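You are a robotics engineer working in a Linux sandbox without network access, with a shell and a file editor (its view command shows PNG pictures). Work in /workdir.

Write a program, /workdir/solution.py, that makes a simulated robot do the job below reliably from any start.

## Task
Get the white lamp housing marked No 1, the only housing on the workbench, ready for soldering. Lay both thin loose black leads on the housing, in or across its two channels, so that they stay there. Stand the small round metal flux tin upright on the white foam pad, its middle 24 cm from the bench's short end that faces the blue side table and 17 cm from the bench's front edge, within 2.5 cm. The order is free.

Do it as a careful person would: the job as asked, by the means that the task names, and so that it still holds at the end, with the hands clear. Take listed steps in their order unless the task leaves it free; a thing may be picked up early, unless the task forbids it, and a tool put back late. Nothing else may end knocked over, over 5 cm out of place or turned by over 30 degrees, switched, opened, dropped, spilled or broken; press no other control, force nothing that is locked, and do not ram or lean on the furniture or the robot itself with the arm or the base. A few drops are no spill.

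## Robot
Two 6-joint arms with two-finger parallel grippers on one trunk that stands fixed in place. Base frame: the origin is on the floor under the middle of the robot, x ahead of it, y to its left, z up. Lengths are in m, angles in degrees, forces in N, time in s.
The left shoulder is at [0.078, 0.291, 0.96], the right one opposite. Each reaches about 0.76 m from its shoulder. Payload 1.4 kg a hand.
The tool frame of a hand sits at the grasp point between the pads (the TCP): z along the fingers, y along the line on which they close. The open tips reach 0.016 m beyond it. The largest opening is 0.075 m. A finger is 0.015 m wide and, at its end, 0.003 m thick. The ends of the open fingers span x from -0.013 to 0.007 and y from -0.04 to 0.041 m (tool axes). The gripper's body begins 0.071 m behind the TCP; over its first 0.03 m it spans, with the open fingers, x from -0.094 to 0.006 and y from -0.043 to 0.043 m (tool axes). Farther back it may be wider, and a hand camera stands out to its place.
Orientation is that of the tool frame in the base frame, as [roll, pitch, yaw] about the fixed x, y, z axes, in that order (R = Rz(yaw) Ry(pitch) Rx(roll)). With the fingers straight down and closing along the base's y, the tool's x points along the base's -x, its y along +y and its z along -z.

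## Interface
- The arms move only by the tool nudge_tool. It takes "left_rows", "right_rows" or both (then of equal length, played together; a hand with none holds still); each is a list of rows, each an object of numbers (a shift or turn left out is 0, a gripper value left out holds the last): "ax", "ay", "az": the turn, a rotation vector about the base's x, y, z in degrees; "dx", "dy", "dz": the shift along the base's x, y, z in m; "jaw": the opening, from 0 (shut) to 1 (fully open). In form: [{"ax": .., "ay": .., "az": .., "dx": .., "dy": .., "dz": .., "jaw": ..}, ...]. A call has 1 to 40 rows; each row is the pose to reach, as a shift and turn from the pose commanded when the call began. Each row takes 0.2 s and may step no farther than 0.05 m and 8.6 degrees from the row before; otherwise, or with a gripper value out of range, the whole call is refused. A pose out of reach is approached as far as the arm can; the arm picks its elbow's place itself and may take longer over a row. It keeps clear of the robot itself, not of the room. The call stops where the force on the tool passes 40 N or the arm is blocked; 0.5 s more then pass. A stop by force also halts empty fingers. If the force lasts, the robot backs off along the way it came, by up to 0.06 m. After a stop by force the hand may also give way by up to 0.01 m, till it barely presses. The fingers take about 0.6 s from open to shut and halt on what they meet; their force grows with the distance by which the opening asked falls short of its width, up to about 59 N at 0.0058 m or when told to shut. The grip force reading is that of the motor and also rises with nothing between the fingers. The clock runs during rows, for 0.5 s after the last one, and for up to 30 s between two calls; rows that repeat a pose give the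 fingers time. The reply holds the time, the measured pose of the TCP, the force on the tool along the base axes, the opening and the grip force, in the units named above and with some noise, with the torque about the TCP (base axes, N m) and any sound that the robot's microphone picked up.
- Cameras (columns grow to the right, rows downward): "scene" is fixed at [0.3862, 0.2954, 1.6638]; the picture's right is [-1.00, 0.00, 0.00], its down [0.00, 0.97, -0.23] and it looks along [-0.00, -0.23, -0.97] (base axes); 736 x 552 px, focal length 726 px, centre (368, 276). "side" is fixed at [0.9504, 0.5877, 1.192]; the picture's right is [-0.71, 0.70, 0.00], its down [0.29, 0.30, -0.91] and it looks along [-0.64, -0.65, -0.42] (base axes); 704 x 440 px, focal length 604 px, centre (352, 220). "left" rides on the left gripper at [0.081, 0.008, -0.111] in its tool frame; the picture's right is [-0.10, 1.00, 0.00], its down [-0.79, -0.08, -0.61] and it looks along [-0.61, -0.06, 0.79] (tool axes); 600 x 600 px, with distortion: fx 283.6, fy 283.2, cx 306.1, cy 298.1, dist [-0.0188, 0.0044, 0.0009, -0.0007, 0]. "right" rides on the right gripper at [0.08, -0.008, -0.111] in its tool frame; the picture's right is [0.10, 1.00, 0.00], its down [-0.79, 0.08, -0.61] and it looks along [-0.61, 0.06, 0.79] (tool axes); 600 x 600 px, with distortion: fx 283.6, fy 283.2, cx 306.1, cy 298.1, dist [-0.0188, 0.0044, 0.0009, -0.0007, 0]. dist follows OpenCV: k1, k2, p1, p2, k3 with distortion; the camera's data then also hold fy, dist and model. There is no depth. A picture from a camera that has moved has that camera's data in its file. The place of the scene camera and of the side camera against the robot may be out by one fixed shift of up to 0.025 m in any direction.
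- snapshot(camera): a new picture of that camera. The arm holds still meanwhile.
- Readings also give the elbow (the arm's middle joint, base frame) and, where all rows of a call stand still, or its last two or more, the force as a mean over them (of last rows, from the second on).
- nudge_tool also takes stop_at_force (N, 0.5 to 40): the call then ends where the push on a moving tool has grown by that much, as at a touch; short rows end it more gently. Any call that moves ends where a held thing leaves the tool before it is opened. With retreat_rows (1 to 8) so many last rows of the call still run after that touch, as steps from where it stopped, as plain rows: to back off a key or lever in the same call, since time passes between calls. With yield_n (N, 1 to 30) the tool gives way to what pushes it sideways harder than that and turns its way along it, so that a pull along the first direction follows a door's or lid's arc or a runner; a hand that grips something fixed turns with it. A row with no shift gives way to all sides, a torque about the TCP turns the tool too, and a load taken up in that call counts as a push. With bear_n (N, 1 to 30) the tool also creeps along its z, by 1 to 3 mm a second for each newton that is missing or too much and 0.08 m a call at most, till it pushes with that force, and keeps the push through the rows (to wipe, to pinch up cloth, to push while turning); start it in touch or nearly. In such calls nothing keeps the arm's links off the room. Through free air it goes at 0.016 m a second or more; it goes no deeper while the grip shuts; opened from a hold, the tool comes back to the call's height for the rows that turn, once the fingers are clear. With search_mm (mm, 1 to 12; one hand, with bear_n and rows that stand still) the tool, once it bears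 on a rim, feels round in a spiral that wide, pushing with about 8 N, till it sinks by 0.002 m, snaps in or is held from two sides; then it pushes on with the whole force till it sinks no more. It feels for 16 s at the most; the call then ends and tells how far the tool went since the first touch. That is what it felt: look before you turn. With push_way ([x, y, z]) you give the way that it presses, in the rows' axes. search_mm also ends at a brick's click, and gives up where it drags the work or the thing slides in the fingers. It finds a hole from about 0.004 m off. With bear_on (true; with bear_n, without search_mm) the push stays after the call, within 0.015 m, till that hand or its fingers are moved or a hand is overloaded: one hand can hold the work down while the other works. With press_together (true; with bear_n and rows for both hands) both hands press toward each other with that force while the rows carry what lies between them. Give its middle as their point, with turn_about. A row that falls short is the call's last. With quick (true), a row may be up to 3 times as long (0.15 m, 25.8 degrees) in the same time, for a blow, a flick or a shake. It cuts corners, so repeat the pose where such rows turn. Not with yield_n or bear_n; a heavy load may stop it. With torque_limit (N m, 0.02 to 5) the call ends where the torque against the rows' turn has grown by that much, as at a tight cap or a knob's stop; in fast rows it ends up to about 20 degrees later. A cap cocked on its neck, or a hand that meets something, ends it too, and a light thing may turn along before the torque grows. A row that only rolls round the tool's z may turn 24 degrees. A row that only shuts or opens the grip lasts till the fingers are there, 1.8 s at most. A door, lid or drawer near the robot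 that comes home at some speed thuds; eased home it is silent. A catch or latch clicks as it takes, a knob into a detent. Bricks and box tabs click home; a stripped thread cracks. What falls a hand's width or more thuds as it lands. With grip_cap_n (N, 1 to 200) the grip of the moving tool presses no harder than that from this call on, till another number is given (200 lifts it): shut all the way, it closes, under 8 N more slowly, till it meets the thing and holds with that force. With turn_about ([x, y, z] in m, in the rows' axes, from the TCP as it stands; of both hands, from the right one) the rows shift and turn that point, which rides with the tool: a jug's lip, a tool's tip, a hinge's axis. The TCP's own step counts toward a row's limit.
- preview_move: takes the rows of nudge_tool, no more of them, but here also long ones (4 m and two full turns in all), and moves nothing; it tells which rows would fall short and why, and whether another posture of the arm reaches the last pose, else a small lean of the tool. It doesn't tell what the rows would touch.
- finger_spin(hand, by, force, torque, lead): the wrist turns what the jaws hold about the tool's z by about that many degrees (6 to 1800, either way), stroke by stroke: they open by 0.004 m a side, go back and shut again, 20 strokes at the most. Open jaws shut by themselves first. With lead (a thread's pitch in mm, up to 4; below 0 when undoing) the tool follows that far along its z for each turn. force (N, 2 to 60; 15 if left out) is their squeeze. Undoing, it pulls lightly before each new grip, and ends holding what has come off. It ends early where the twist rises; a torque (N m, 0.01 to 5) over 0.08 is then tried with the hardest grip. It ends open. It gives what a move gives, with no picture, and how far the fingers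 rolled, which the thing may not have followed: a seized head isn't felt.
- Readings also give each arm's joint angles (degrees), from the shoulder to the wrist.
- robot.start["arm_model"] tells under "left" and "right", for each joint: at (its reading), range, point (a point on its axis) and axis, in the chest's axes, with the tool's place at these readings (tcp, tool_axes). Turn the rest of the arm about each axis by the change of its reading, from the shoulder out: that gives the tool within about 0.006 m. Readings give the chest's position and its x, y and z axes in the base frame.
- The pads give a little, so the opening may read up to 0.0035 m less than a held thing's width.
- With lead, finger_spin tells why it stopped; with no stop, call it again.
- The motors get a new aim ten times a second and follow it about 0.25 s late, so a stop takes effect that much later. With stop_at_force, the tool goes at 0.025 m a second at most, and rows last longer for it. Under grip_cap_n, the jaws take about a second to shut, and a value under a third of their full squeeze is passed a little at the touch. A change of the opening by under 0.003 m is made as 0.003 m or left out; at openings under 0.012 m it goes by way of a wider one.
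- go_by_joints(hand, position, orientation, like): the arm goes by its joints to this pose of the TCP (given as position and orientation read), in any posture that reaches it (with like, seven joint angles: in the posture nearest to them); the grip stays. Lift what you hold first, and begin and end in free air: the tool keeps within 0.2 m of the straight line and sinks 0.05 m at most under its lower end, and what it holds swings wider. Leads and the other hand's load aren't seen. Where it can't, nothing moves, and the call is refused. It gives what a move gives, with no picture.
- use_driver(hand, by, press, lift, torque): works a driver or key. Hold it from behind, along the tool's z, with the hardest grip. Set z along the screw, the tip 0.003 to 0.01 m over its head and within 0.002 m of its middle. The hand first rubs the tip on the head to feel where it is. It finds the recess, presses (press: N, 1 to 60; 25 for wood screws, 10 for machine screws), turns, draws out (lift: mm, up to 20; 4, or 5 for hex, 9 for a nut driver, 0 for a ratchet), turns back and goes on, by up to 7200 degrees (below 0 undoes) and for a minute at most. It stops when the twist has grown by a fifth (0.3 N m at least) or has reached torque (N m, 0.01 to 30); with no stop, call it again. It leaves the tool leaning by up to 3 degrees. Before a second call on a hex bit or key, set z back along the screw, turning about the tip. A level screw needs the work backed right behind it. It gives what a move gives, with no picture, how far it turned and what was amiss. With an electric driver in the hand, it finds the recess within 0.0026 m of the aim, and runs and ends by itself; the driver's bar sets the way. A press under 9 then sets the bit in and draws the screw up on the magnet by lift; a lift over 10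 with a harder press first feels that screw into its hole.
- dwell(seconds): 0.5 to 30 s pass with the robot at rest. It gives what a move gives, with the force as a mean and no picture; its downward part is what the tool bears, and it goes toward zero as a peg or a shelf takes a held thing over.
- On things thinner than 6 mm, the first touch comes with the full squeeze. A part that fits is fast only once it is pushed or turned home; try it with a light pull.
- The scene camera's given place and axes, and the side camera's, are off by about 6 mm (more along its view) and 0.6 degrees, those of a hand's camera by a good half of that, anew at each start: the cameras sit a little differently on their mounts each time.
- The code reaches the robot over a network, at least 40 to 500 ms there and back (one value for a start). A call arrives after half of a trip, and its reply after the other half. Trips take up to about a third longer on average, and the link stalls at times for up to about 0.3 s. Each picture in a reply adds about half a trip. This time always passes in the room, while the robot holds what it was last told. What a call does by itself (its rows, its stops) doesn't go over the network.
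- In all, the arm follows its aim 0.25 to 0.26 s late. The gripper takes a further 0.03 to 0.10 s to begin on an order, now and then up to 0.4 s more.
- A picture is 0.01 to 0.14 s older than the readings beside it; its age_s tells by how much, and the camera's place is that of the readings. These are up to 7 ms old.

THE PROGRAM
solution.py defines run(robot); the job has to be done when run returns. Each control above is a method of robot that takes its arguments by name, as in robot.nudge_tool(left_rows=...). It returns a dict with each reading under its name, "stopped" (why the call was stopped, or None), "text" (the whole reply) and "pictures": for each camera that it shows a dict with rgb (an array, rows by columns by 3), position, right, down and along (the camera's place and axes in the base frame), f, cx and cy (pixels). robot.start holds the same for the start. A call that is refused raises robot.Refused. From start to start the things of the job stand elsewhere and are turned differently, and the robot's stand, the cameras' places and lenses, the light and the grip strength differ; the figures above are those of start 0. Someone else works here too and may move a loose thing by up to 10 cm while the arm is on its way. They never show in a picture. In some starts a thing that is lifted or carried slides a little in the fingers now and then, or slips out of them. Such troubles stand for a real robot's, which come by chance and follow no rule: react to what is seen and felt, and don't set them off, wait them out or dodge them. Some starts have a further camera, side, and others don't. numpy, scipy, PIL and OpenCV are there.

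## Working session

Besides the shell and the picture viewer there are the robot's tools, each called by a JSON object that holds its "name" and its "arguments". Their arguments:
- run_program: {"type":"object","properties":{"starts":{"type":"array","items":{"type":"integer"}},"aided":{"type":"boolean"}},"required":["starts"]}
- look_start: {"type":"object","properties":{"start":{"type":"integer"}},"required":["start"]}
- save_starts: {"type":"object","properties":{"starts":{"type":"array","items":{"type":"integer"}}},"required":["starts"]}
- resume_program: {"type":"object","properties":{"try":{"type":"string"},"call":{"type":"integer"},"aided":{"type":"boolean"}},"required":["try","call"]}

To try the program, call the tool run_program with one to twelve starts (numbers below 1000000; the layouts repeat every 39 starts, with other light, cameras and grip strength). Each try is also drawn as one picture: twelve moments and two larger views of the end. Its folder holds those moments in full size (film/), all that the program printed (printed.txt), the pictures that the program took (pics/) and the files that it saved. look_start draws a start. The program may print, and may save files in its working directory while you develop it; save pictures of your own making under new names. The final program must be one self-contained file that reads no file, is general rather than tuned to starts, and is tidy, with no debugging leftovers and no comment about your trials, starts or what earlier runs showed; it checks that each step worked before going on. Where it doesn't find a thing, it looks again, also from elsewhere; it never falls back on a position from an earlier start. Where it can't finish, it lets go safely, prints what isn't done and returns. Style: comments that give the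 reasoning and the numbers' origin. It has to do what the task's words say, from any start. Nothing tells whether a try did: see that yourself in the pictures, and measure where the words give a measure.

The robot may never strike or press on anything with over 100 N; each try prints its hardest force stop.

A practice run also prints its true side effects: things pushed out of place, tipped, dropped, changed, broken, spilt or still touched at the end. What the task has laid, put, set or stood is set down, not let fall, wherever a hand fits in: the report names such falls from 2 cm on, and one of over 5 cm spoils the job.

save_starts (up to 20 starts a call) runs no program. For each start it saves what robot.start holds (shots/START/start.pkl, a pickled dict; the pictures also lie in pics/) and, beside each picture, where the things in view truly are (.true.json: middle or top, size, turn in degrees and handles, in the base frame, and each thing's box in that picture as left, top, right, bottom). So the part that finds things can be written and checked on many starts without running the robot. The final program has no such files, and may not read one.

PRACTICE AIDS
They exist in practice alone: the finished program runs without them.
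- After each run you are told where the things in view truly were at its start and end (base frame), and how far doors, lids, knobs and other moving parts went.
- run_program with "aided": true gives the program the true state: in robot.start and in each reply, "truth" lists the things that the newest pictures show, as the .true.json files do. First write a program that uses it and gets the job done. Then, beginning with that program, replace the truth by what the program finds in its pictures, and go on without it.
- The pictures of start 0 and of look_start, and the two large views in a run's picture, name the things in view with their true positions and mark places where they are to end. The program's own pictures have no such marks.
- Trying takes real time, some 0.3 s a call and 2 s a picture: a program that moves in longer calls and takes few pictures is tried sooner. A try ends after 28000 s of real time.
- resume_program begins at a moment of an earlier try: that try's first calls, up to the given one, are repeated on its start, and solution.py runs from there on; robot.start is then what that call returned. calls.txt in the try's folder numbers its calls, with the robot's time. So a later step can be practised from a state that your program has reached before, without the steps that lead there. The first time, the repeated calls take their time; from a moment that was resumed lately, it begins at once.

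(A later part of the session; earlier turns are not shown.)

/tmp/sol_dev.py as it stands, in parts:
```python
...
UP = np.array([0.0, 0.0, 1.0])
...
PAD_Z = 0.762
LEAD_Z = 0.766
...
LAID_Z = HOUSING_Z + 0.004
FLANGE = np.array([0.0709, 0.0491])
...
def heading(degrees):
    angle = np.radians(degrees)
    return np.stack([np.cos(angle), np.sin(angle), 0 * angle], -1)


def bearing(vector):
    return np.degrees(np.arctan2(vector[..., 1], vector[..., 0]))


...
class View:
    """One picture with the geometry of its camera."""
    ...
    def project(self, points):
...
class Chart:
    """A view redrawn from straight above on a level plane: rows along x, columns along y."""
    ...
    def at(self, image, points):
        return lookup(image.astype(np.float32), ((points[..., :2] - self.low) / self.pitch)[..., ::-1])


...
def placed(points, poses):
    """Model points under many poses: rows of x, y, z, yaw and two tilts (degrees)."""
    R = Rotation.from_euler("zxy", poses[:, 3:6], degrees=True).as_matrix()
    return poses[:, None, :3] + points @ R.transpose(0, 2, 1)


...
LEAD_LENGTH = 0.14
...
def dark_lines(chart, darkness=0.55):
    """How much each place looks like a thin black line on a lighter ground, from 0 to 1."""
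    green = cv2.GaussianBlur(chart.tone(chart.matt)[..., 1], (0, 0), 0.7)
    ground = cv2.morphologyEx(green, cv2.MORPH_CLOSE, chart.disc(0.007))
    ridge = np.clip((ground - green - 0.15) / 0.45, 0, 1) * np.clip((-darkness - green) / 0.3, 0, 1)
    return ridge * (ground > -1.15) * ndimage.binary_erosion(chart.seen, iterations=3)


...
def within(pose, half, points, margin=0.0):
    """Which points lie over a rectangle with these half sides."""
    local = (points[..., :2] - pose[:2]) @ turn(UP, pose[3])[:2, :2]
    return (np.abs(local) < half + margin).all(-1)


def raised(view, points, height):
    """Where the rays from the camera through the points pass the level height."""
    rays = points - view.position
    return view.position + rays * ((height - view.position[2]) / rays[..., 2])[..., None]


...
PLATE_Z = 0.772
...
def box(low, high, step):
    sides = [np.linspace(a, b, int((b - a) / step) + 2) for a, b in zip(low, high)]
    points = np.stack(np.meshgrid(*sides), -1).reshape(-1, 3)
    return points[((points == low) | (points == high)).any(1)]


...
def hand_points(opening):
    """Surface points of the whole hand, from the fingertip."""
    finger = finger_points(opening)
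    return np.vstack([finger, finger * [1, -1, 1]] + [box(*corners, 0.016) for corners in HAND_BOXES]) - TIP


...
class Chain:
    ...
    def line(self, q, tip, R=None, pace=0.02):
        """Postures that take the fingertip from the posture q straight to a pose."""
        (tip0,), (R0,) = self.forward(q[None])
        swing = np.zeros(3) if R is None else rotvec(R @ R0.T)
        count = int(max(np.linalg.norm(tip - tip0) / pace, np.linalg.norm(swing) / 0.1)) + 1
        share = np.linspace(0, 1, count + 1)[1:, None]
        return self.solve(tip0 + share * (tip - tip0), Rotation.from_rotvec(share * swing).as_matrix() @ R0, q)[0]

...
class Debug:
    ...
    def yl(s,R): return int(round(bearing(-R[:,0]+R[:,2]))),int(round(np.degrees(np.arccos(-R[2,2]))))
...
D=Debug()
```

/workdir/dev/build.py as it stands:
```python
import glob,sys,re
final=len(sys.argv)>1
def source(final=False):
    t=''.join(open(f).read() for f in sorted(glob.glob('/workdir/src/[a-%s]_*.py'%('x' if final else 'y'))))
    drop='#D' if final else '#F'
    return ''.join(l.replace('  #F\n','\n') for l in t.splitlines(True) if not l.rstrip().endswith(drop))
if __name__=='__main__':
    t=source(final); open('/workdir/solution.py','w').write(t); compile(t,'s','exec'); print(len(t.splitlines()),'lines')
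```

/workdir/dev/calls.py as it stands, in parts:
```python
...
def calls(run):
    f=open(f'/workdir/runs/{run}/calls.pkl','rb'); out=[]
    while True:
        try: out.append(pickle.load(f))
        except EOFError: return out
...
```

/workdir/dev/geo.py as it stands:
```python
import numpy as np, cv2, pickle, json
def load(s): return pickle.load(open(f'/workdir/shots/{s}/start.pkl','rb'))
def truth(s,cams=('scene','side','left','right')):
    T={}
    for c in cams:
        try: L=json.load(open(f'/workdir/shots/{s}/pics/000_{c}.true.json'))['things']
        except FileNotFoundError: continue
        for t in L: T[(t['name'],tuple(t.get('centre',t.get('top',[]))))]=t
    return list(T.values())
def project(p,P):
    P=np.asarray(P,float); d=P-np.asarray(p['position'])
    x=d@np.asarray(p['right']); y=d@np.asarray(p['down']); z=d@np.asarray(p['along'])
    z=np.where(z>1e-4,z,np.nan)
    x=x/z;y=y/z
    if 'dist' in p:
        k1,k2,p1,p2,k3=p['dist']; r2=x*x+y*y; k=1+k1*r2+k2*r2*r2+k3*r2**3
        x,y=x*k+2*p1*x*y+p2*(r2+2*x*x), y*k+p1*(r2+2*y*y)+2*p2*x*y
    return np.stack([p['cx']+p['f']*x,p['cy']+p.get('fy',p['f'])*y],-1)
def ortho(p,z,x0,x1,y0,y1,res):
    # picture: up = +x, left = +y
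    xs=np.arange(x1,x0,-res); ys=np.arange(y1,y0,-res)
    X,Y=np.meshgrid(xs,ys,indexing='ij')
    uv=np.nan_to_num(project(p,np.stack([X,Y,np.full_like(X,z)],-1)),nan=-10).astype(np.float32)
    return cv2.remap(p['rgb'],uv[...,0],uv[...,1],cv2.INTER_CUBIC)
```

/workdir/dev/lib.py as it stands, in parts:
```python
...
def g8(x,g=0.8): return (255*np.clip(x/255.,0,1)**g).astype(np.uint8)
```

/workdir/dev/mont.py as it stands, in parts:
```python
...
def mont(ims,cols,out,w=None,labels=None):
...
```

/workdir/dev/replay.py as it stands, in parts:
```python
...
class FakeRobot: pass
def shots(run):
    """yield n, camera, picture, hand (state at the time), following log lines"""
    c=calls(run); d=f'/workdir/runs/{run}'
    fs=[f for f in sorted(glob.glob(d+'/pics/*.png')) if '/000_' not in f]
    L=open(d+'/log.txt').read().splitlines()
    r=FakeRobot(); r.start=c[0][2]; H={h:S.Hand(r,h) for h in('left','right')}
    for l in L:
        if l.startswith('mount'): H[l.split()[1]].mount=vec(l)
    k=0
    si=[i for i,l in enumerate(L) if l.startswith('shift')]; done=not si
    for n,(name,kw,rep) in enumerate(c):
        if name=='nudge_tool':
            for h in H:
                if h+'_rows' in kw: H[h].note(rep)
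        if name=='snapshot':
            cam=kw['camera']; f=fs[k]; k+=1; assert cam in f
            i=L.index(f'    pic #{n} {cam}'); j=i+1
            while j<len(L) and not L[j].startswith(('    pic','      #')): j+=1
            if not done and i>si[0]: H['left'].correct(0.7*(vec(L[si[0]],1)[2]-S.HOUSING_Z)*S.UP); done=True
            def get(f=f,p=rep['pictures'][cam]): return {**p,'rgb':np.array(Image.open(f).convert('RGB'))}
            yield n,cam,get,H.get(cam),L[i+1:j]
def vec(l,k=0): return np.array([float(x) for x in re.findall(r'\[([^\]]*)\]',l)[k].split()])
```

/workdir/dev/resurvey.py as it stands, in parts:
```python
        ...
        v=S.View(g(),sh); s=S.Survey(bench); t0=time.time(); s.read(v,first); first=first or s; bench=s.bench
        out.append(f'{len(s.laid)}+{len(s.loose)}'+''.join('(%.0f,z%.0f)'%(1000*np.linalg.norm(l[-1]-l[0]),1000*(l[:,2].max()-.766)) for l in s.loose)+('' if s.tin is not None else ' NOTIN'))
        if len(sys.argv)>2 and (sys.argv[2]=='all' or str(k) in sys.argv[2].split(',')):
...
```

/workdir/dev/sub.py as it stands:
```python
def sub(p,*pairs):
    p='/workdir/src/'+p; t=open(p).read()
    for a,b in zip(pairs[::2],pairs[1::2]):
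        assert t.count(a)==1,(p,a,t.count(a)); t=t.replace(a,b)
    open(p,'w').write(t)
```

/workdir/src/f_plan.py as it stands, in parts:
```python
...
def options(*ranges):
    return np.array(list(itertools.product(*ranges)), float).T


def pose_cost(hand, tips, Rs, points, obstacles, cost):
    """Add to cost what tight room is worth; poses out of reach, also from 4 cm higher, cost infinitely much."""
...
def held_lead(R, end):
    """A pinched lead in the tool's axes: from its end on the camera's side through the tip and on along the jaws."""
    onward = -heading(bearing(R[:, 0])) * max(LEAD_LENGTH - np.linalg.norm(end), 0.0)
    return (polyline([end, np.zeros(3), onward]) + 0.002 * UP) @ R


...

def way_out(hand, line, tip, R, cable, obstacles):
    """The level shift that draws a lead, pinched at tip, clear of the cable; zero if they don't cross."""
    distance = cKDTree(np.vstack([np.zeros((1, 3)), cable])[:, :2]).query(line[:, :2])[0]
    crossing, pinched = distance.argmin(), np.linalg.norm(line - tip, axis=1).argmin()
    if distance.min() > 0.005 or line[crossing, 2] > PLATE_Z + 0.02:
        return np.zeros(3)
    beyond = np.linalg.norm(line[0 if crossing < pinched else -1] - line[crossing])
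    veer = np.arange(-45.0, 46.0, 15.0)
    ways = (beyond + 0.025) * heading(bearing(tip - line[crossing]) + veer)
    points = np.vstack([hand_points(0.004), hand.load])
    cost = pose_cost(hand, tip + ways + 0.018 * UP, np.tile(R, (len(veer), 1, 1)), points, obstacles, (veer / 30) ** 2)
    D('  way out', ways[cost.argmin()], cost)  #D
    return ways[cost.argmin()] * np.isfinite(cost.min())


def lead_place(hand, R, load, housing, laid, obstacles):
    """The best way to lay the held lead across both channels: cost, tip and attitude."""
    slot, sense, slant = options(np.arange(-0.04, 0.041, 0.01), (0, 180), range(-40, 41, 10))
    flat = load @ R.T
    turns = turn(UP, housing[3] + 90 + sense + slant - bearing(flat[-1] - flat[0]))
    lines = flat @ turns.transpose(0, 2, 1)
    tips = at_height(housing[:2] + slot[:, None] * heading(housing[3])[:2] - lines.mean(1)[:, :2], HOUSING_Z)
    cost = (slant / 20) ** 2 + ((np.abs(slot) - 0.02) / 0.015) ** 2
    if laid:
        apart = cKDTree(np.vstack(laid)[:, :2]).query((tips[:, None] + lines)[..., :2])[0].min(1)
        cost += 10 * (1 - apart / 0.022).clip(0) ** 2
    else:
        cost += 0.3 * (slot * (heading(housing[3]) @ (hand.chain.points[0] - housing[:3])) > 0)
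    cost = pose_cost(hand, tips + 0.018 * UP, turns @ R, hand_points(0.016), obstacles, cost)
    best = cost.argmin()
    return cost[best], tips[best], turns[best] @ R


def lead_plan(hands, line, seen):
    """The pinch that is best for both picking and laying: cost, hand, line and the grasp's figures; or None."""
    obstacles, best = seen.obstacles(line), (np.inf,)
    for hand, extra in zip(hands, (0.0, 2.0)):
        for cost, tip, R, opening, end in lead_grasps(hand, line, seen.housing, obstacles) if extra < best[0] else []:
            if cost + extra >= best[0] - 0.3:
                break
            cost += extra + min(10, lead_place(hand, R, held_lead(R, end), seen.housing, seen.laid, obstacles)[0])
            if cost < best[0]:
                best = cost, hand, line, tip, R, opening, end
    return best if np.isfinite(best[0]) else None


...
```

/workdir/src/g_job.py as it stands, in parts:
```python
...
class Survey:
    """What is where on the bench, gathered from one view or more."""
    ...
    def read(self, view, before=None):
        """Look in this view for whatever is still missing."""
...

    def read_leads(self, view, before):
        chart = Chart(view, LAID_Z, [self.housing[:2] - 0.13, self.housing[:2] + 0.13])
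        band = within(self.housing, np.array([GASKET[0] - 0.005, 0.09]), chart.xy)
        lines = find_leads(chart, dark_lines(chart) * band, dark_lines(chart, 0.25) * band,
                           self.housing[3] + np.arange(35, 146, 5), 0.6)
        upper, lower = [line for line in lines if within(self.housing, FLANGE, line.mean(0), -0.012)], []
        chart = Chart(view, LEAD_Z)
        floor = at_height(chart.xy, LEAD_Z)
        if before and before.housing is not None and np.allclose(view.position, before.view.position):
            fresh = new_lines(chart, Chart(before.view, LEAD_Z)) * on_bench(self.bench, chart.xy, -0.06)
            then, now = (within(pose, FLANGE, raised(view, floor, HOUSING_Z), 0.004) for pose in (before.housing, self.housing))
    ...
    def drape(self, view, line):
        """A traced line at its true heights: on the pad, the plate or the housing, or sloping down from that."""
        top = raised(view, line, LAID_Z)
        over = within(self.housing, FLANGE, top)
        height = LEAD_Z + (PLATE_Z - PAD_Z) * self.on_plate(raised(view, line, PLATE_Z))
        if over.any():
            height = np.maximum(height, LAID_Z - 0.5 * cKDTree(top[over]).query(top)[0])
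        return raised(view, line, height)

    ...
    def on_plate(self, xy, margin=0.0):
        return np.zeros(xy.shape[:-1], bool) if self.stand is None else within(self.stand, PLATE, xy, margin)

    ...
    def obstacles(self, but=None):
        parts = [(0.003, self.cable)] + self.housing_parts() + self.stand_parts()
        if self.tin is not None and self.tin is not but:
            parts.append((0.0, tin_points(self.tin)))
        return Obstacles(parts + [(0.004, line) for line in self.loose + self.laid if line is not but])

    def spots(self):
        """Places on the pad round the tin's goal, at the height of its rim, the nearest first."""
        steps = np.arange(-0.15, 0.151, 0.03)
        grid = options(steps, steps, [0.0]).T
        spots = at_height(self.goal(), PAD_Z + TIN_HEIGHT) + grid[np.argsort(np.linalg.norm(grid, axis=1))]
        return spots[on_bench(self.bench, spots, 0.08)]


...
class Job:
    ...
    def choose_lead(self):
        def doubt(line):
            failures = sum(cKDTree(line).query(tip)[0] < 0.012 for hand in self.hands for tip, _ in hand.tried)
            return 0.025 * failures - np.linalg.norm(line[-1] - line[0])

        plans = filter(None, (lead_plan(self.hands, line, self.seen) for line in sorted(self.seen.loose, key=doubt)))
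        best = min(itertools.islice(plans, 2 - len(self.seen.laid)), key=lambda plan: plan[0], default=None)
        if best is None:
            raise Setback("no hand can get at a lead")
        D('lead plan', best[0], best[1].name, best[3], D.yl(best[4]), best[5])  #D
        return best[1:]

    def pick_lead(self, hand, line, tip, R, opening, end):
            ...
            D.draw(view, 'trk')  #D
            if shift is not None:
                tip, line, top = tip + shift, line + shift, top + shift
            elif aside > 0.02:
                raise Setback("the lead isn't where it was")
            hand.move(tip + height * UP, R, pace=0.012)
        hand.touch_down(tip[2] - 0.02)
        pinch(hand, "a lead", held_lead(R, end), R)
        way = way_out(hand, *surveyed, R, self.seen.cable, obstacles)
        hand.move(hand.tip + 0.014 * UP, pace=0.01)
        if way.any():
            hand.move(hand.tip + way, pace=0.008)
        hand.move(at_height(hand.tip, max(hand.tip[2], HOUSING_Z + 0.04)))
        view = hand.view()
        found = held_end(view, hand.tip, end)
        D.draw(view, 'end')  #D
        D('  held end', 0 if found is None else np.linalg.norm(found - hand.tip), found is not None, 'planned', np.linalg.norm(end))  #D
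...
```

View /workdir/view/a.png

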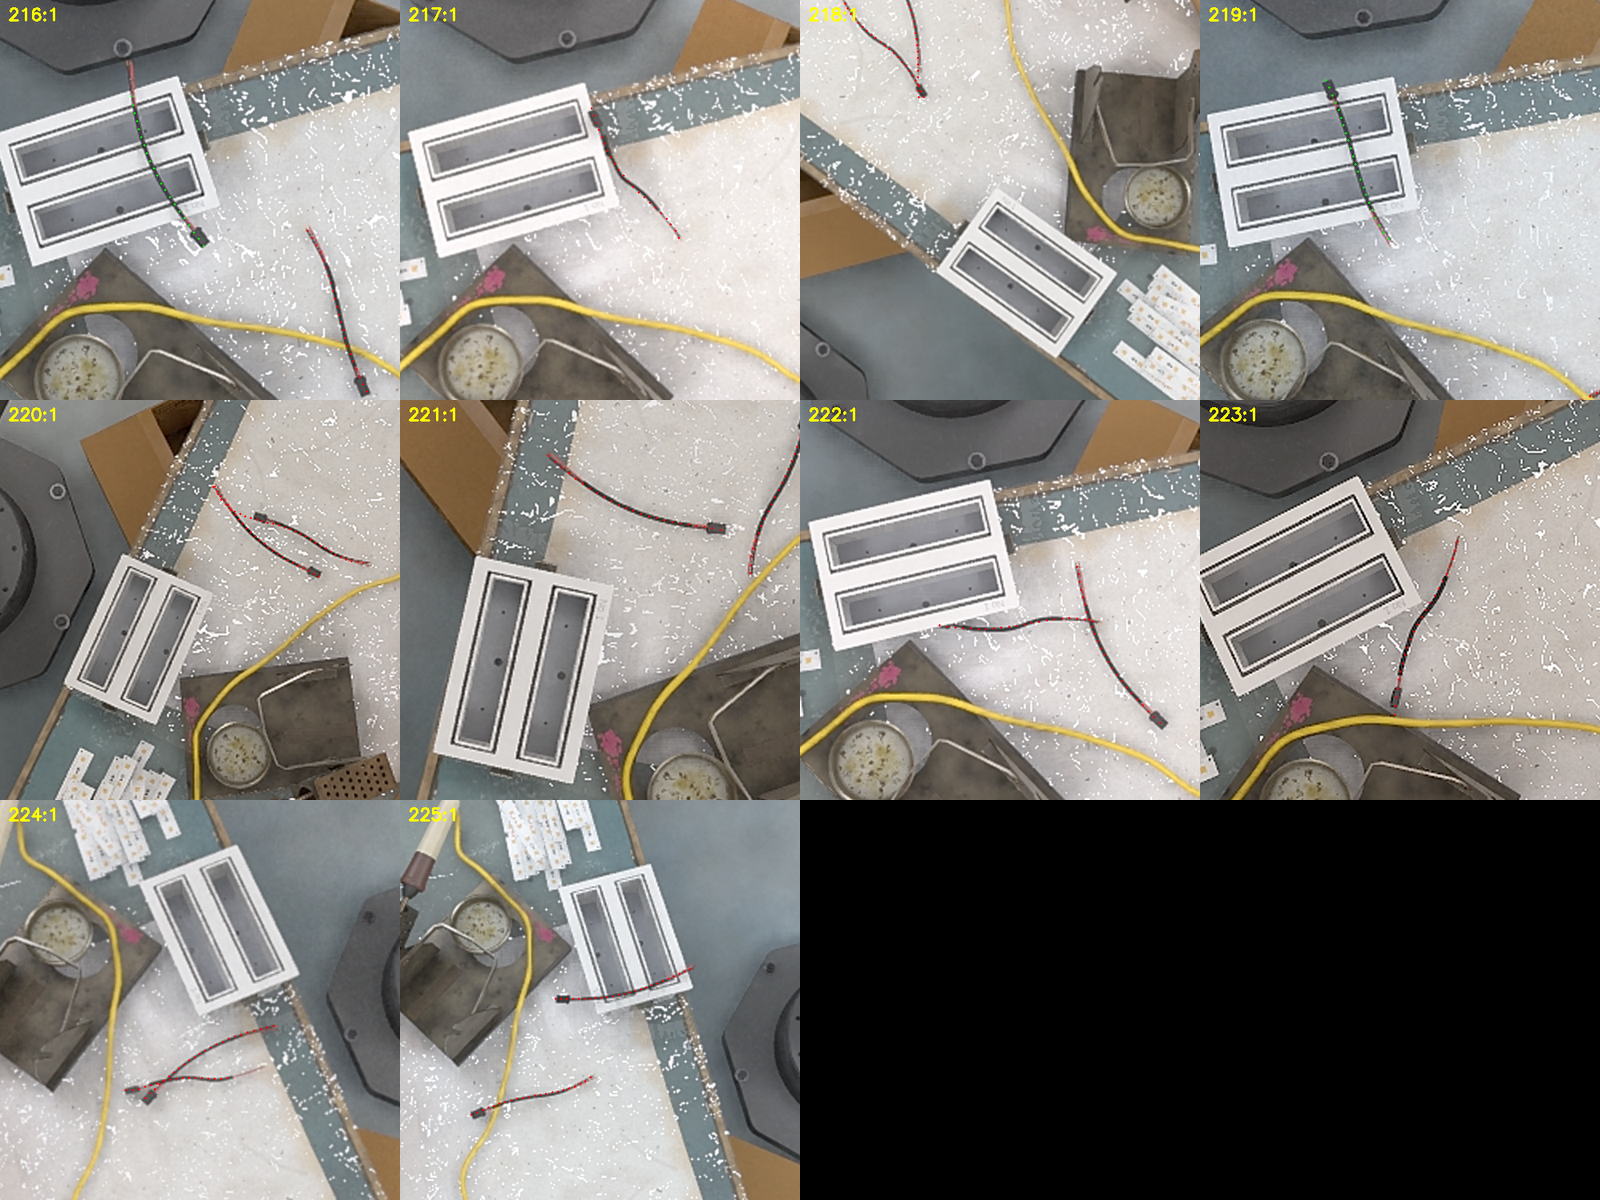

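```bash
cd /workdir; rm -rf src_v5; cp -r src src_v5; cd dev; cat sub.py lib.py | head -60; python3 resurvey.py '022_start217,022_start223,022_start225,022_start219' 2,3,4,6
```

```text
def sub(p,*pairs):
    p='/workdir/src/'+p; t=open(p).read()
    for a,b in zip(pairs[::2],pairs[1::2]):
        assert t.count(a)==1,(p,a,t.count(a)); t=t.replace(a,b)
    open(p,'w').write(t)
import glob,sys,types,pickle,json,time
import numpy as np, cv2
sys.path.insert(0,'/workdir/dev')
from geo import load,truth
from mont import mont
from PIL import Image
np.set_printoptions(precision=3,suppress=True,linewidth=200)
from build import source
open('/tmp/sol_dev.py','w').write(source()); sys.path.insert(0,'/tmp')
import sol_dev as S
def pic(path):
    j=json.load(open(path[:-4]+'.json')); j['rgb']=np.array(Image.open(path).convert('RGB')); return j
def off(s):
    h=[t for t in truth(s%39 if s>39 else s) if t['name']=='lamp housing'][0]['centre']; return np.round(np.array(h[:2])-[.444,-.05],2)
def g8(x,g=0.8): return (255*np.clip(x/255.,0,1)**g).astype(np.uint8)
022_start217 0+2(140,z0)(127,z0) 0+2(140,z0)(126,z0) 1+1(126,z49) 1+1(92,z49) 1+1(139,z0) 2+0 1+2(78,z49)(81,z10) 1+2(101,z49)(79,z10) 1+3(128,z0)(92,z0)(79,z10) 2+0 2.8s
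022_start219 0+2(142,z0)(130,z0) 1+1(142,z0) 2+0 1+1(136,z49) 2+0 2+0 2+0 3.3s
022_start223 0+2(145,z0)(130,z0) 0+2(145,z0)(136,z10) 1+1(134,z0) 1+1(129,z49) 0+1(128,z49) 0+1(128,z49) 0+1(150,z0) 0+1(149,z0) 0+1(147,z0) 0+1(149,z0) 0+1(147,z0) 0+1(147,z0) 0+1(148,z0) 0+1(147,z0) 0+1(148,z0) 0+1(143,z0) 0+1(143,z0) 0+1(139,z0) 0+1(137,z0) 3.7s
022_start225 0+2(136,z0)(126,z0) 0+2(141,z49)(126,z0) 1+1(136,z49) 1+1(142,z0) 2+0 2+0 2+0 2.9s
```

View /workdir/view/a.png

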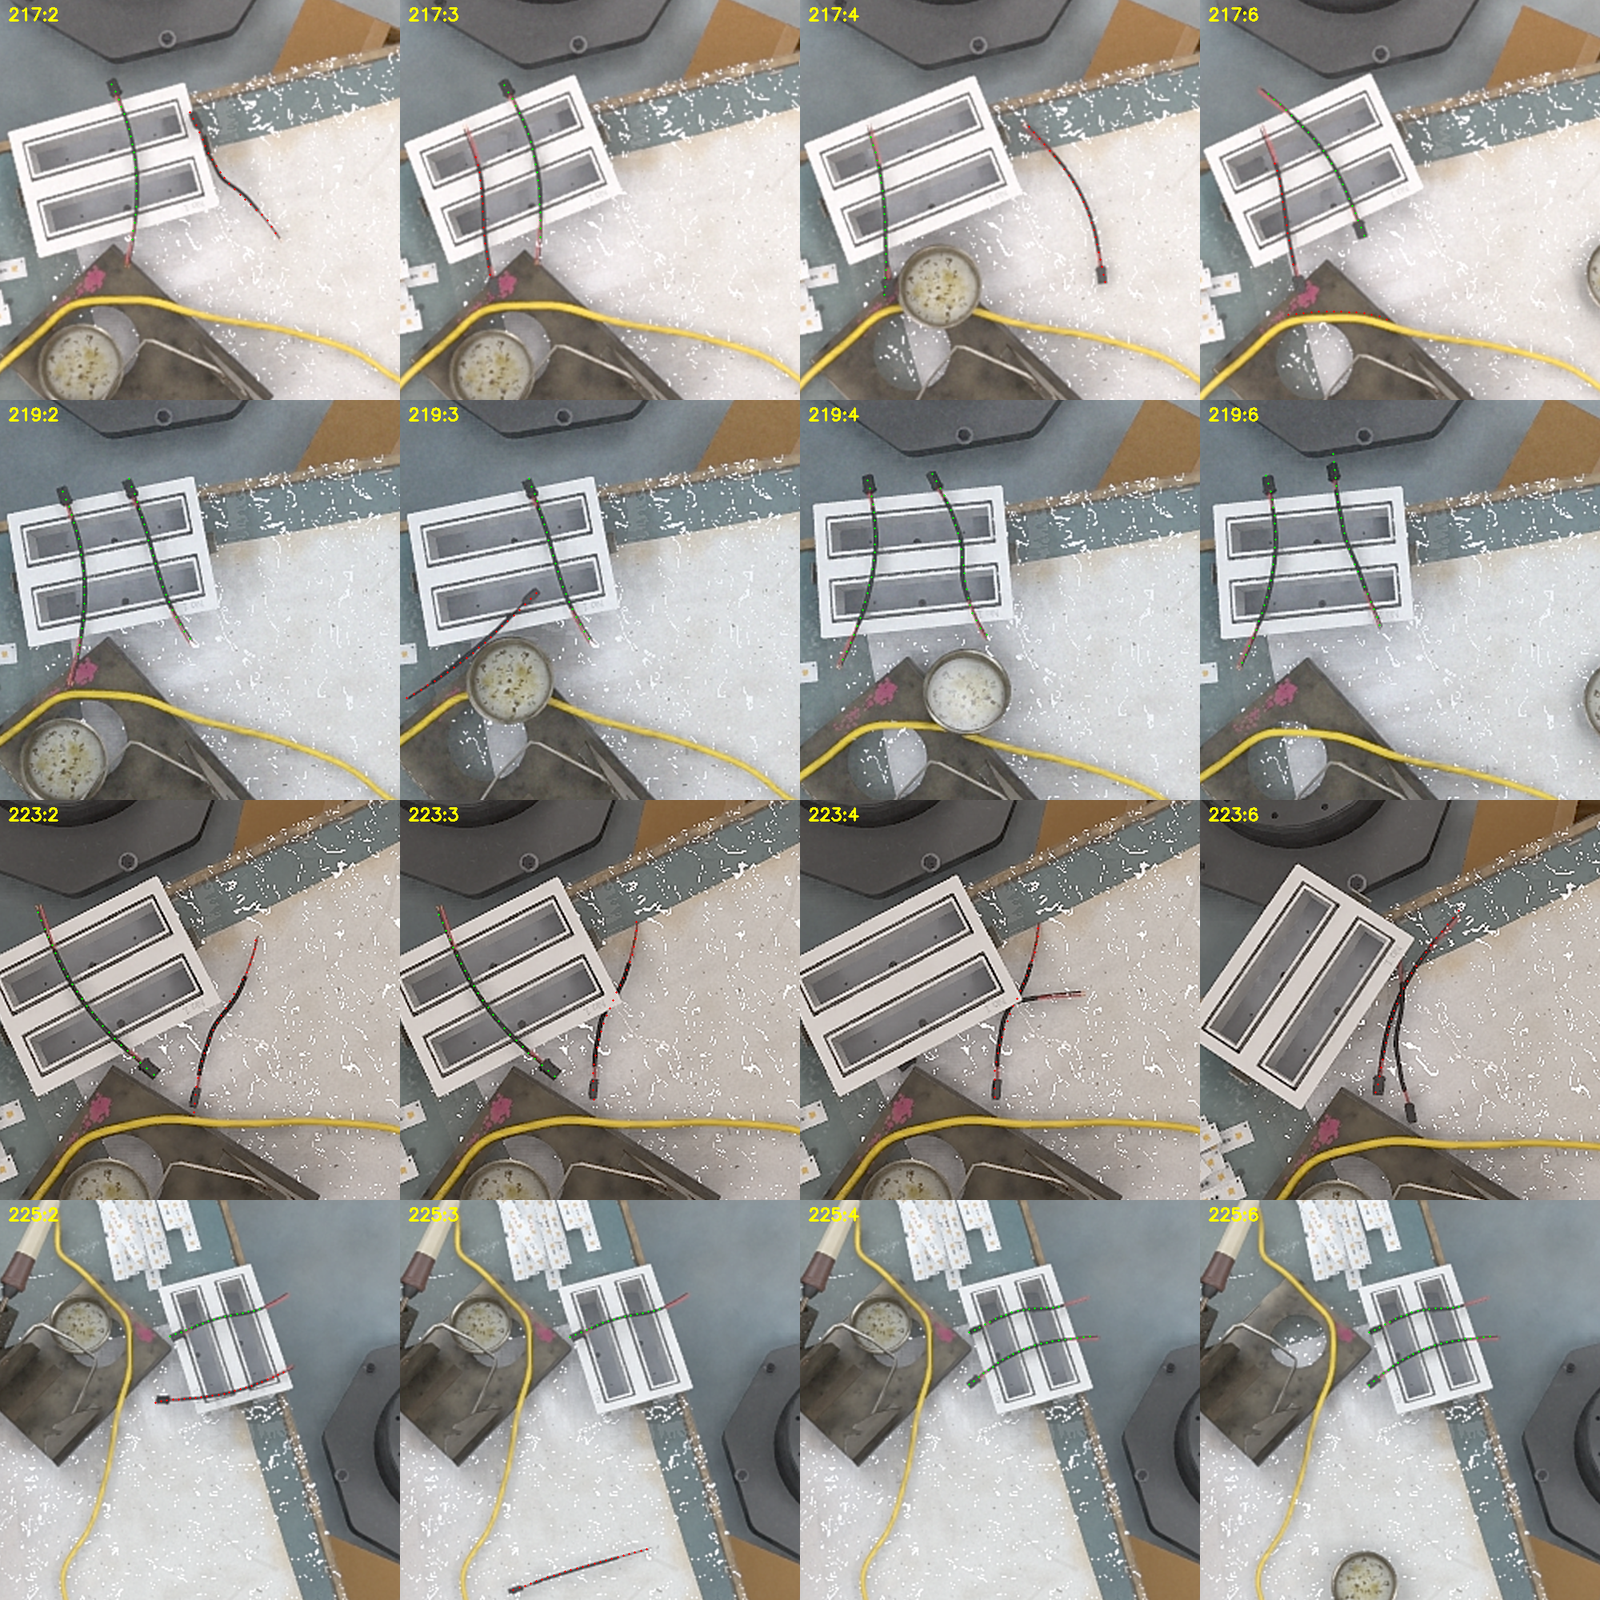

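```bash
cd /workdir/dev; grep -n "lead plan\|SETBACK\|gripped\|FORCED" ../runs/022_start223/log.txt | head -20; awk '/lead plan/{n++} n==3' ../runs/022_start223/log.txt | head -30 | cut -c1-170; ls ../runs/022_start223/ | head -40
```

```text
36:lead plan 0.4225 left [0.4927 0.0886 0.762] (-52, 24) 0.026
54:  gripped 0.0027
65:FORCED DROP lead 0.5613 [0.4689 0.0256 0.8577]
67:SETBACK forced drop lead 0.56
90:lead plan 3.445 left [0.6081 0.1327 0.762] (24, 31) 0.0305
106:  gripped 0.0026
153:lead plan 8.091 left [0.4676 0.0264 0.762] (-82, 45) 0.035
170:  gripped 0
171:SETBACK the fingers didn't close on a lead
194:lead plan 7.599 left [0.4965 -0.0218 0.7977] (5, 24) 0.0395
213:  gripped 0
214:SETBACK the fingers didn't close on a lead
282:lead plan 6.182 right [0.5044 -0.0276 0.7921] (-7, 17) 0.035
301:  gripped 0.0025
308:SETBACK the lead is held too near its end
384:lead plan 2.261 left [0.4098 -0.0375 0.811] (-24, 17) 0.026
401:  gripped 0
402:SETBACK the fingers didn't close on a lead
490:lead plan 11.18 right [0.4774 -0.0392 0.762] (25, 10) 0.0395
496:SETBACK the lead isn't where it was
lead plan 8.091 left [0.4676 0.0264 0.762] (-82, 45) 0.035
 travel left to [0.4676 0.0264 0.827] heights [0.99 0.98 0.95 0.93 0.91 0.89 0.87 0.85]
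      #57 t112 l [0.4649 0.0279 0.8253] aim [-0.002 -0.002 -0.007] F [2. -1. 2.] op 0.0346 
       miss [-3. 2. -2.] elbow 95 22
    pic #58 left
  track -0.015 -0.01333 -4 seen 1 cover 1
      #59 t114 l [0.4893 0.0272 0.7866] aim [0.001 -0.001 -0.004] F [-5. 2. 2.] op 0.0346 
       miss [2. 2. 1.] elbow 90 19
    pic #60 left
  track 0.005 -0.0036 -6 seen 1 cover 1
      #61 t115 l [0.4861 0.0328 0.7739] aim [-0.002 0.003 -0.008] F [-1. -0. 2.] op 0.0346 
       miss [-1. 1. -1.] elbow 93 16
      #62 t116 l [0.4837 0.0314 0.7683] aim [-0.003 0.001 -0.008] F [-0. -1. 2.] op 0.0346 
      #63 t117 l [0.4826 0.0323 0.7632] aim [-0.002 0.001 -0.009] F [-4. 2. 2.] op 0.0345 
      #64 t118 l [0.4826 0.0321 0.7628] aim [-0.002 0.002 -0.013] F [-4. 2. 5.] op 0.0345 
      #65 t118 l [0.4825 0.0321 0.7625] aim [-0.002 0.002 -0.018] F [-4. 3. 6.] op 0.0345 
      #66 t120 l [0.4878 0.0286 0.7622] aim [-0.007 0.005 -0.018] F [-2. 1. 5.] op 0 
  gripped 0
SETBACK the fingers didn't close on a lead
      #67 t120 l [0.4881 0.0282 0.7636] aim [-0. 0. -0.001] F [0. 1. -1.] op 0 
      #68 t121 l [0.4796 0.0277 0.7641] aim [0.008 0.001 -0.002] F [-0. 1. 2.] op 0.0208 
      #69 t123 l [0.4822 0.03 0.811] aim [0.003 -0. 0.006] F [-4. 0. -2.] op 0.0211 
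       miss [3. 2. 2.] elbow 91 22
 travel left to [0.2201 0.54 0.9892] heights [0.82 0.84 0.87 0.89 0.92 0.94 0.96 0.99]
      #70 t131 l [0.2201 0.5377 0.9894] aim [-0.004 -0. 0.002] F [3. 3. 2.] op 0.0211 
       miss [-0. -2. 0.] elbow 81 85
    pic #71 scene
  housing [0.4334 -0.0694 0.8127 92.8948 0. 0.] 0.1555 0.7256
  stand [0.5876 -0.0894 33.9212] 1.231
  tin candidate [0.5739 -0.1268] 0.6735 1
calls.pkl
calls.txt
film
film.png
log.txt
o_012_trk.jpg
o_014_trk.jpg
o_024_end.jpg
o_033_trk.jpg
o_035_trk.jpg
o_044_end.jpg
o_058_trk.jpg
o_060_trk.jpg
o_073_trk.jpg
o_075_trk.jpg
o_102_trk.jpg
o_104_trk.jpg
o_115_end.jpg
o_147_trk.jpg
o_149_trk.jpg
o_174_trk.jpg
o_193_trk.jpg
o_195_trk.jpg
o_220_trk.jpg
pics
printed.txt
solution.py
```

```bash
cd /workdir/runs; grep -h "lead plan" 019_*/log.txt 021_*/log.txt 023_*/log.txt | awk '{printf "%.1f %s%s | ", $3,$(NF-2),$(NF-1)}' | fold -w 200; echo; for d in 022_*; do echo $d $(grep -h "lead plan\|SETBACK" $d/log.txt | awk '/lead plan/{printf "%.1f %s%s ", $3,$(NF-2),$(NF-1)} /SETBACK/{printf "<%s %s %s> ", $3,$4,$5}'); done
```

```text
1.2 (6,31) | 1.2 (-12,31) | 3.1 (9,38) | 0.3 (-31,17) | 0.2 (-15,24) | 0.3 (86,17) | 0.4 (8,24) | 0.0 (5,17) | 0.0 (0,17) | 0.4 (-102,24) | 0.7 (9,24) | 0.0 (11,17) | 0.8 (5,24) | 0.8 (6,31) | 1.2 (-1
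0,31) | 0.4 (-86,17) | 3.0 (17,38) | 0.4 (-62,17) | 2.0 (-65,38) | 1.4 (10,17) | 0.3 (0,17) | 1.1 (-6,24) | 0.3 (-5,24) | 1.7 (-35,38) | 0.3 (13,17) | 1.5 (-10,31) | 0.2 (6,24) | 0.3 (14,24) | 1.9 (-6
7,38) | 2.9 (-101,31) | 0.3 (72,17) | 0.2 (0,24) | 0.0 (-76,17) | 0.0 (16,17) | 0.3 (-1,24) | 0.3 (45,24) | 0.8 (-17,31) | 1.0 (6,31) | 0.4 (-86,17) | 3.0 (16,38) | 0.4 (-12,24) | 0.8 (17,31) | 1.1 (-
27,31) | 0.4 (-61,17) | 1.9 (-64,38) | 0.3 (-57,17) | 0.2 (-6,24) | 0.0 (4,17) | 0.2 (-46,17) | 0.0 (16,17) | 0.0 (-15,17) | 0.0 (-102,17) | 0.2 (-15,17) | 0.3 (14,17) | 0.4 (-28,24) | 0.8 (48,24) | 0
.9 (13,31) | 0.7 (3,24) | 0.8 (-25,31) | 1.4 (-52,31) | 2.0 (-30,38) | 1.4 (-32,31) | 2.0 (5,38) | 0.4 (-3,17) | 0.8 (7,24) | 1.3 (-29,31) | 3.3 (21,38) | 0.4 (-6,17) | 0.4 (19,24) | 0.3 (14,17) | 1.2
 (-5,31) | 1.3 (5,31) | 3.1 (9,38) | 0.3 (-30,17) | 0.2 (-16,24) | 
022_start216 0.3 (-1,17) <drop lead 0.87> 1.0 (-17,24) <thing slipped from>
022_start217 0.8 (14,24) <drop lead 0.65> 0.8 (-45,24) 6.3 (-99,45) <drop tin 0.44> 1.6 (-9,31) 13.4 (69,31) <fingers didn't close> 1.7 (-6,38) <housing isn't where> 2.5 (-5,24)
022_start218 1.3 (-23,31) <drop lead 0.61> 2.1 (-77,38) 3.2 (24,38) <thing slipped from>
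022_start219 0.4 (-6,17) <drop lead 0.87> 1.7 (-36,38) <drop tin 0.43> 7.8 (3,31) <thing slipped from>
022_start220 0.0 (-32,17) <drop lead 0.41> 2.2 (-1,17) 0.0 (-16,17) <drop tin 0.22> <fingers didn't close>
022_start221 0.3 (-38,17) <drop lead 0.60> 0.3 (-6,17) 2.6 (-71,31) <drop tin 0.21>
022_start222 0.4 (3,17) <drop lead 0.54> 0.5 (17,17) 3.7 (-111,38) <drop tin 0.56> <hand can get> <hand can get> <hand can get> <hand can get> <hand can get> <hand can get>
022_start223 0.4 (-52,24) <drop lead 0.56> 3.4 (24,31) 8.1 (-82,45) <fingers didn't close> 7.6 (5,24) <fingers didn't close> 6.2 (-7,17) <lead is held> 2.3 (-24,17) <fingers didn't close> 11.2 (25,10) <lead isn't where> 13.3 (-105,45) <fingers didn't close> 13.1 (25,10) <lead isn't where> <drop tin 0.42>
022_start224 0.0 (16,17) <drop lead 0.37> 2.7 (22,17) <drop tin 0.58> 7.2 (34,17) <lead isn't where> 10.9 (33,24) <lead isn't where> <hand can get> <hand can get> 9.9 (27,17) <lead isn't where> <hand can get> <hand can get> <tin isn't where>
022_start225 0.3 (-35,17) <drop lead 0.85> 0.4 (-4,24) 7.6 (-2,24) <lead is held> 0.0 (1,17) <drop tin 0.54>
```

```bash
cd /workdir/dev; cat > /tmp/e1.py <<'EOF'
from sub import sub
t=open('/workdir/src/f_plan.py').read()
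old=t[t.index('def way_out('):t.index('def lead_place(')]
new='''def way_out(hand, line, tip, R, snags, obstacles):
    """The level shift that draws a lead, pinched at tip, from under the snags; zero if it crosses none."""
    snags, low = cKDTree(snags[:, :2]), line[line[:, 2] < PLATE_Z + 0.02, :2]
    if not len(low) or snags.query(low)[0].min() > 0.005:
        return np.zeros(3)
    length, veer = options(np.arange(0.02, 0.121, 0.01), range(0, 360, 15))
    ways = length[:, None] * heading(bearing(line[-1] - line[0]) + veer)
    room = snags.query(low + ways[:, None, :2])[0].min(1)
    passing = snags.query((tip + np.linspace(0, 1, 13)[:, None] * ways[:, None])[..., :2])[0]
    cost = (length / 0.06) ** 2 + 3 * np.sin(np.radians(veer)) ** 2 + 10 * (1 - room / 0.025).clip(0) ** 2
    cost = np.where(passing.min(1) > np.minimum(passing[:, 0] - 0.002, 0.012), cost, np.inf)
    points = np.vstack([hand_points(0.004), hand.load])
    cost = pose_cost(hand, tip + ways + 0.018 * UP, np.tile(R, (len(ways), 1, 1)), points, obstacles, cost)
    D('  way out', ways[cost.argmin()], veer[cost.argmin()], cost.min())  #D
    return ways[cost.argmin()] * np.isfinite(cost.min())


'''
sub('f_plan.py',old,new,
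'''            cost += extra + min(10, lead_place(hand, R, held_lead(R, end), seen.housing, seen.laid, obstacles)[0])
''','''            by_stages = 4.5 - ((np.linalg.norm(end) - LEAD_LENGTH / 2) / 0.024) ** 2
            cost += extra + min(by_stages, lead_place(hand, R, held_lead(R, end), seen.housing, seen.laid, obstacles)[0])
''')
sub('g_job.py','way = way_out(hand, *surveyed, R, self.seen.cable, obstacles)','way = way_out(hand, *surveyed, R, self.seen.snags(surveyed[0]), obstacles)',
'''    def spots(self):''','''    def snags(self, but):
        """Points of all that may lie over a lead on the bench: the cable, the flange and the other lead."""
        flange = placed(box(np.r_[-FLANGE - 0.005, 0.0], np.r_[FLANGE + 0.005, 0.0], 0.006), self.housing[None])[0]
        return np.vstack([self.cable, flange] + [line for line in self.loose + self.laid if line is not but])

    def spots(self):''',
'''        best = min(itertools.islice(plans, 2 - len(self.seen.laid)), key=lambda plan: plan[0], default=None)
''','''        best = min(itertools.islice(plans, 2 - len(self.seen.laid)), default=None,
                   key=lambda plan: plan[0] + 25 * np.linalg.norm(plan[3] - self.seen.housing[:3]))
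''',
'''        over = within(self.housing, FLANGE, top)
        height = LEAD_Z + (PLATE_Z - PAD_Z) * self.on_plate(raised(view, line, PLATE_Z))
        if over.any():
''','''        over, chart = within(self.housing, FLANGE, top, -0.002), self.top_chart(view)
        height = LEAD_Z + (PLATE_Z - PAD_Z) * self.on_plate(raised(view, line, PLATE_Z))
        if over.sum() > 2 and chart.at(dark_lines(chart, 0.25), top[None, over]).mean() > 0.4:
''',
'''    def read_leads(self, view, before):
        chart = Chart(view, LAID_Z, [self.housing[:2] - 0.13, self.housing[:2] + 0.13])
''','''    def top_chart(self, view):
        return Chart(view, LAID_Z, [self.housing[:2] - 0.13, self.housing[:2] + 0.13])

    def read_leads(self, view, before):
        chart = self.top_chart(view)
''')
EOF
PYTHONPATH=. python3 /tmp/e1.py
cat > replan.py <<'EOF'
# usage: replan.py RUN:k,k RUN:k ... : redo survey k of a run, plan the next lead and draw pinch and way out
from replay import *
ims=[]
for a in sys.argv[1:]:
    pat,ks=a.split(':')
    for d in sorted(glob.glob('/workdir/runs/'+pat)):
        run=d.split('/')[-1]
        L=open(d+'/log.txt').read().splitlines(); sh=vec([l for l in L if l.startswith('shift')][0])
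        gs=[g for n,cam,g,h,l in shots(run) if cam=='scene'][2:]
        r=FakeRobot(); r.start=calls(run)[0][2]; job=S.Job(r)
        first=S.Survey(); first.read(S.View(gs[0](),sh))
        for k in map(int,ks.split(',')):
            v=S.View(gs[k](),sh); s=first
            if k: s=S.Survey(first.bench); s.read(v,first)
            job.seen=s; got=[]; S.Debug.__call__=lambda self,*a: got.append(a)
            t0=time.time()
            try: hand,line,tip,R,op,end=job.choose_lead()
            except S.Setback as e: print(run,k,e); continue
            cost=[g for g in got if g[0]=='lead plan'][0][1]
            hand.load=S.held_lead(R,end); way=S.way_out(hand,line,tip,R,s.snags(line),s.obstacles(line))
            print(run,k,f'{len(s.laid)}+{len(s.loose)}',[round(1000*(l[:,2].max()-.766)) for l in s.loose],hand.name,'cost %.1f'%cost,S.D.yl(R),'end %.0f'%(1000*np.linalg.norm(end)),'op %.0f'%(1000*op),'way',[(round(1000*np.linalg.norm(g[1])),int(g[2]),round(g[3],1)) for g in got if g[0]=='  way out'],'%.0fs'%(time.time()-t0),flush=True)
            im=cv2.resize(g8(v.rgb,0.7),None,fx=2,fy=2,interpolation=cv2.INTER_CUBIC); P=lambda p:tuple(np.int32(2*v.project(p)+0.5))
            for p in line[::3]: cv2.circle(im,P(p),1,(255,0,0),-1)
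            cv2.line(im,P(tip-op/2*R[:,1]),P(tip+op/2*R[:,1]),(0,0,255),2); cv2.line(im,P(tip),P(tip-0.04*S.heading(S.bearing(-R[:,0]+R[:,2]))),(0,160,255),1)
            if way.any():
                cv2.arrowedLine(im,P(tip),P(tip+way),(0,160,0),1)
                for p in line[::3]: cv2.circle(im,P(p+way),1,(0,160,0),-1)
            c=np.int32(2*v.project((s.housing[:3]+2*tip)/3)); im=np.pad(im,((250,250),(250,250),(0,0)))
            cv2.putText(im,f'{run[9:]}:{k} {cost:.1f}',(c[0]+10,c[1]+25),0,0.7,(255,255,0),2)
            ims.append(Image.fromarray(im[c[1]:c[1]+500,c[0]:c[0]+500]))
if ims: mont(ims,min(4,len(ims)),'/workdir/view/a.png',w=400)
EOF
python3 replan.py 022_start217:1,2 022_start218:1 022_start220:1 022_start222:1,2 022_start223:1,2,3,4 022_start224:1 022_start225:1,2 022_start219:3 023_start235:0,1
```

```text
022_start217 1 0+2 [0, 0] left cost 0.8 (-45, 24) end 58 op 26 way [] 3s
022_start217 2 1+1 [0] left cost 8.2 (-101, 38) end 46 op 39 way [(110, 150, np.float64(4.1))] 1s
022_start218 1 0+2 [0, 0] left cost 2.1 (-77, 38) end 58 op 30 way [(60, 15, np.float64(1.4))] 1s
022_start220 1 0+2 [0, 0] left cost 2.2 (-1, 17) end 82 op 26 way [(70, 150, np.float64(2.2))] 3s
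022_start222 1 0+2 [0, 0] left cost 0.5 (17, 17) end 70 op 26 way [(50, 135, np.float64(2.2))] 2s
022_start222 2 1+1 [0] left cost 3.7 (-111, 38) end 34 op 30 way [(100, 15, np.float64(3.0))] 2s
022_start223 1 0+2 [0, 10] left cost 3.4 (24, 31) end 34 op 30 way [(80, 150, np.float64(2.5))] 3s
022_start223 2 1+1 [0] left cost 8.2 (-82, 45) end 34 op 35 way [(110, 330, np.float64(4.1))] 1s
022_start223 3 1+1 [0] left cost 11.5 (-82, 45) end 22 op 39 way [(120, 330, np.float64(4.8))] 2s
022_start223 4 0+1 [0] left cost 10.3 (-87, 45) end 34 op 39 way [(110, 330, np.float64(4.2))] 2s
022_start224 1 0+2 [0, 0] left cost 2.5 (23, 17) end 82 op 35 way [(60, 345, np.float64(1.3))] 2s
022_start225 1 0+2 [49, 0] left cost 0.4 (-4, 24) end 58 op 26 way [(50, 165, np.float64(0.9))] 2s
022_start225 2 1+1 [49] left cost 8.0 (-2, 17) end 118 op 30 way [] 1s
022_start219 3 1+1 [49] left cost 7.7 (2, 31) end 46 op 44 way [] 1s
023_start235 0 0+2 [0, 0] left cost 0.3 (14, 17) end 70 op 26 way [] 2s
023_start235 1 1+1 [0] left cost 1.2 (-5, 31) end 58 op 26 way [(80, 180, np.float64(1.8))] 1s
```

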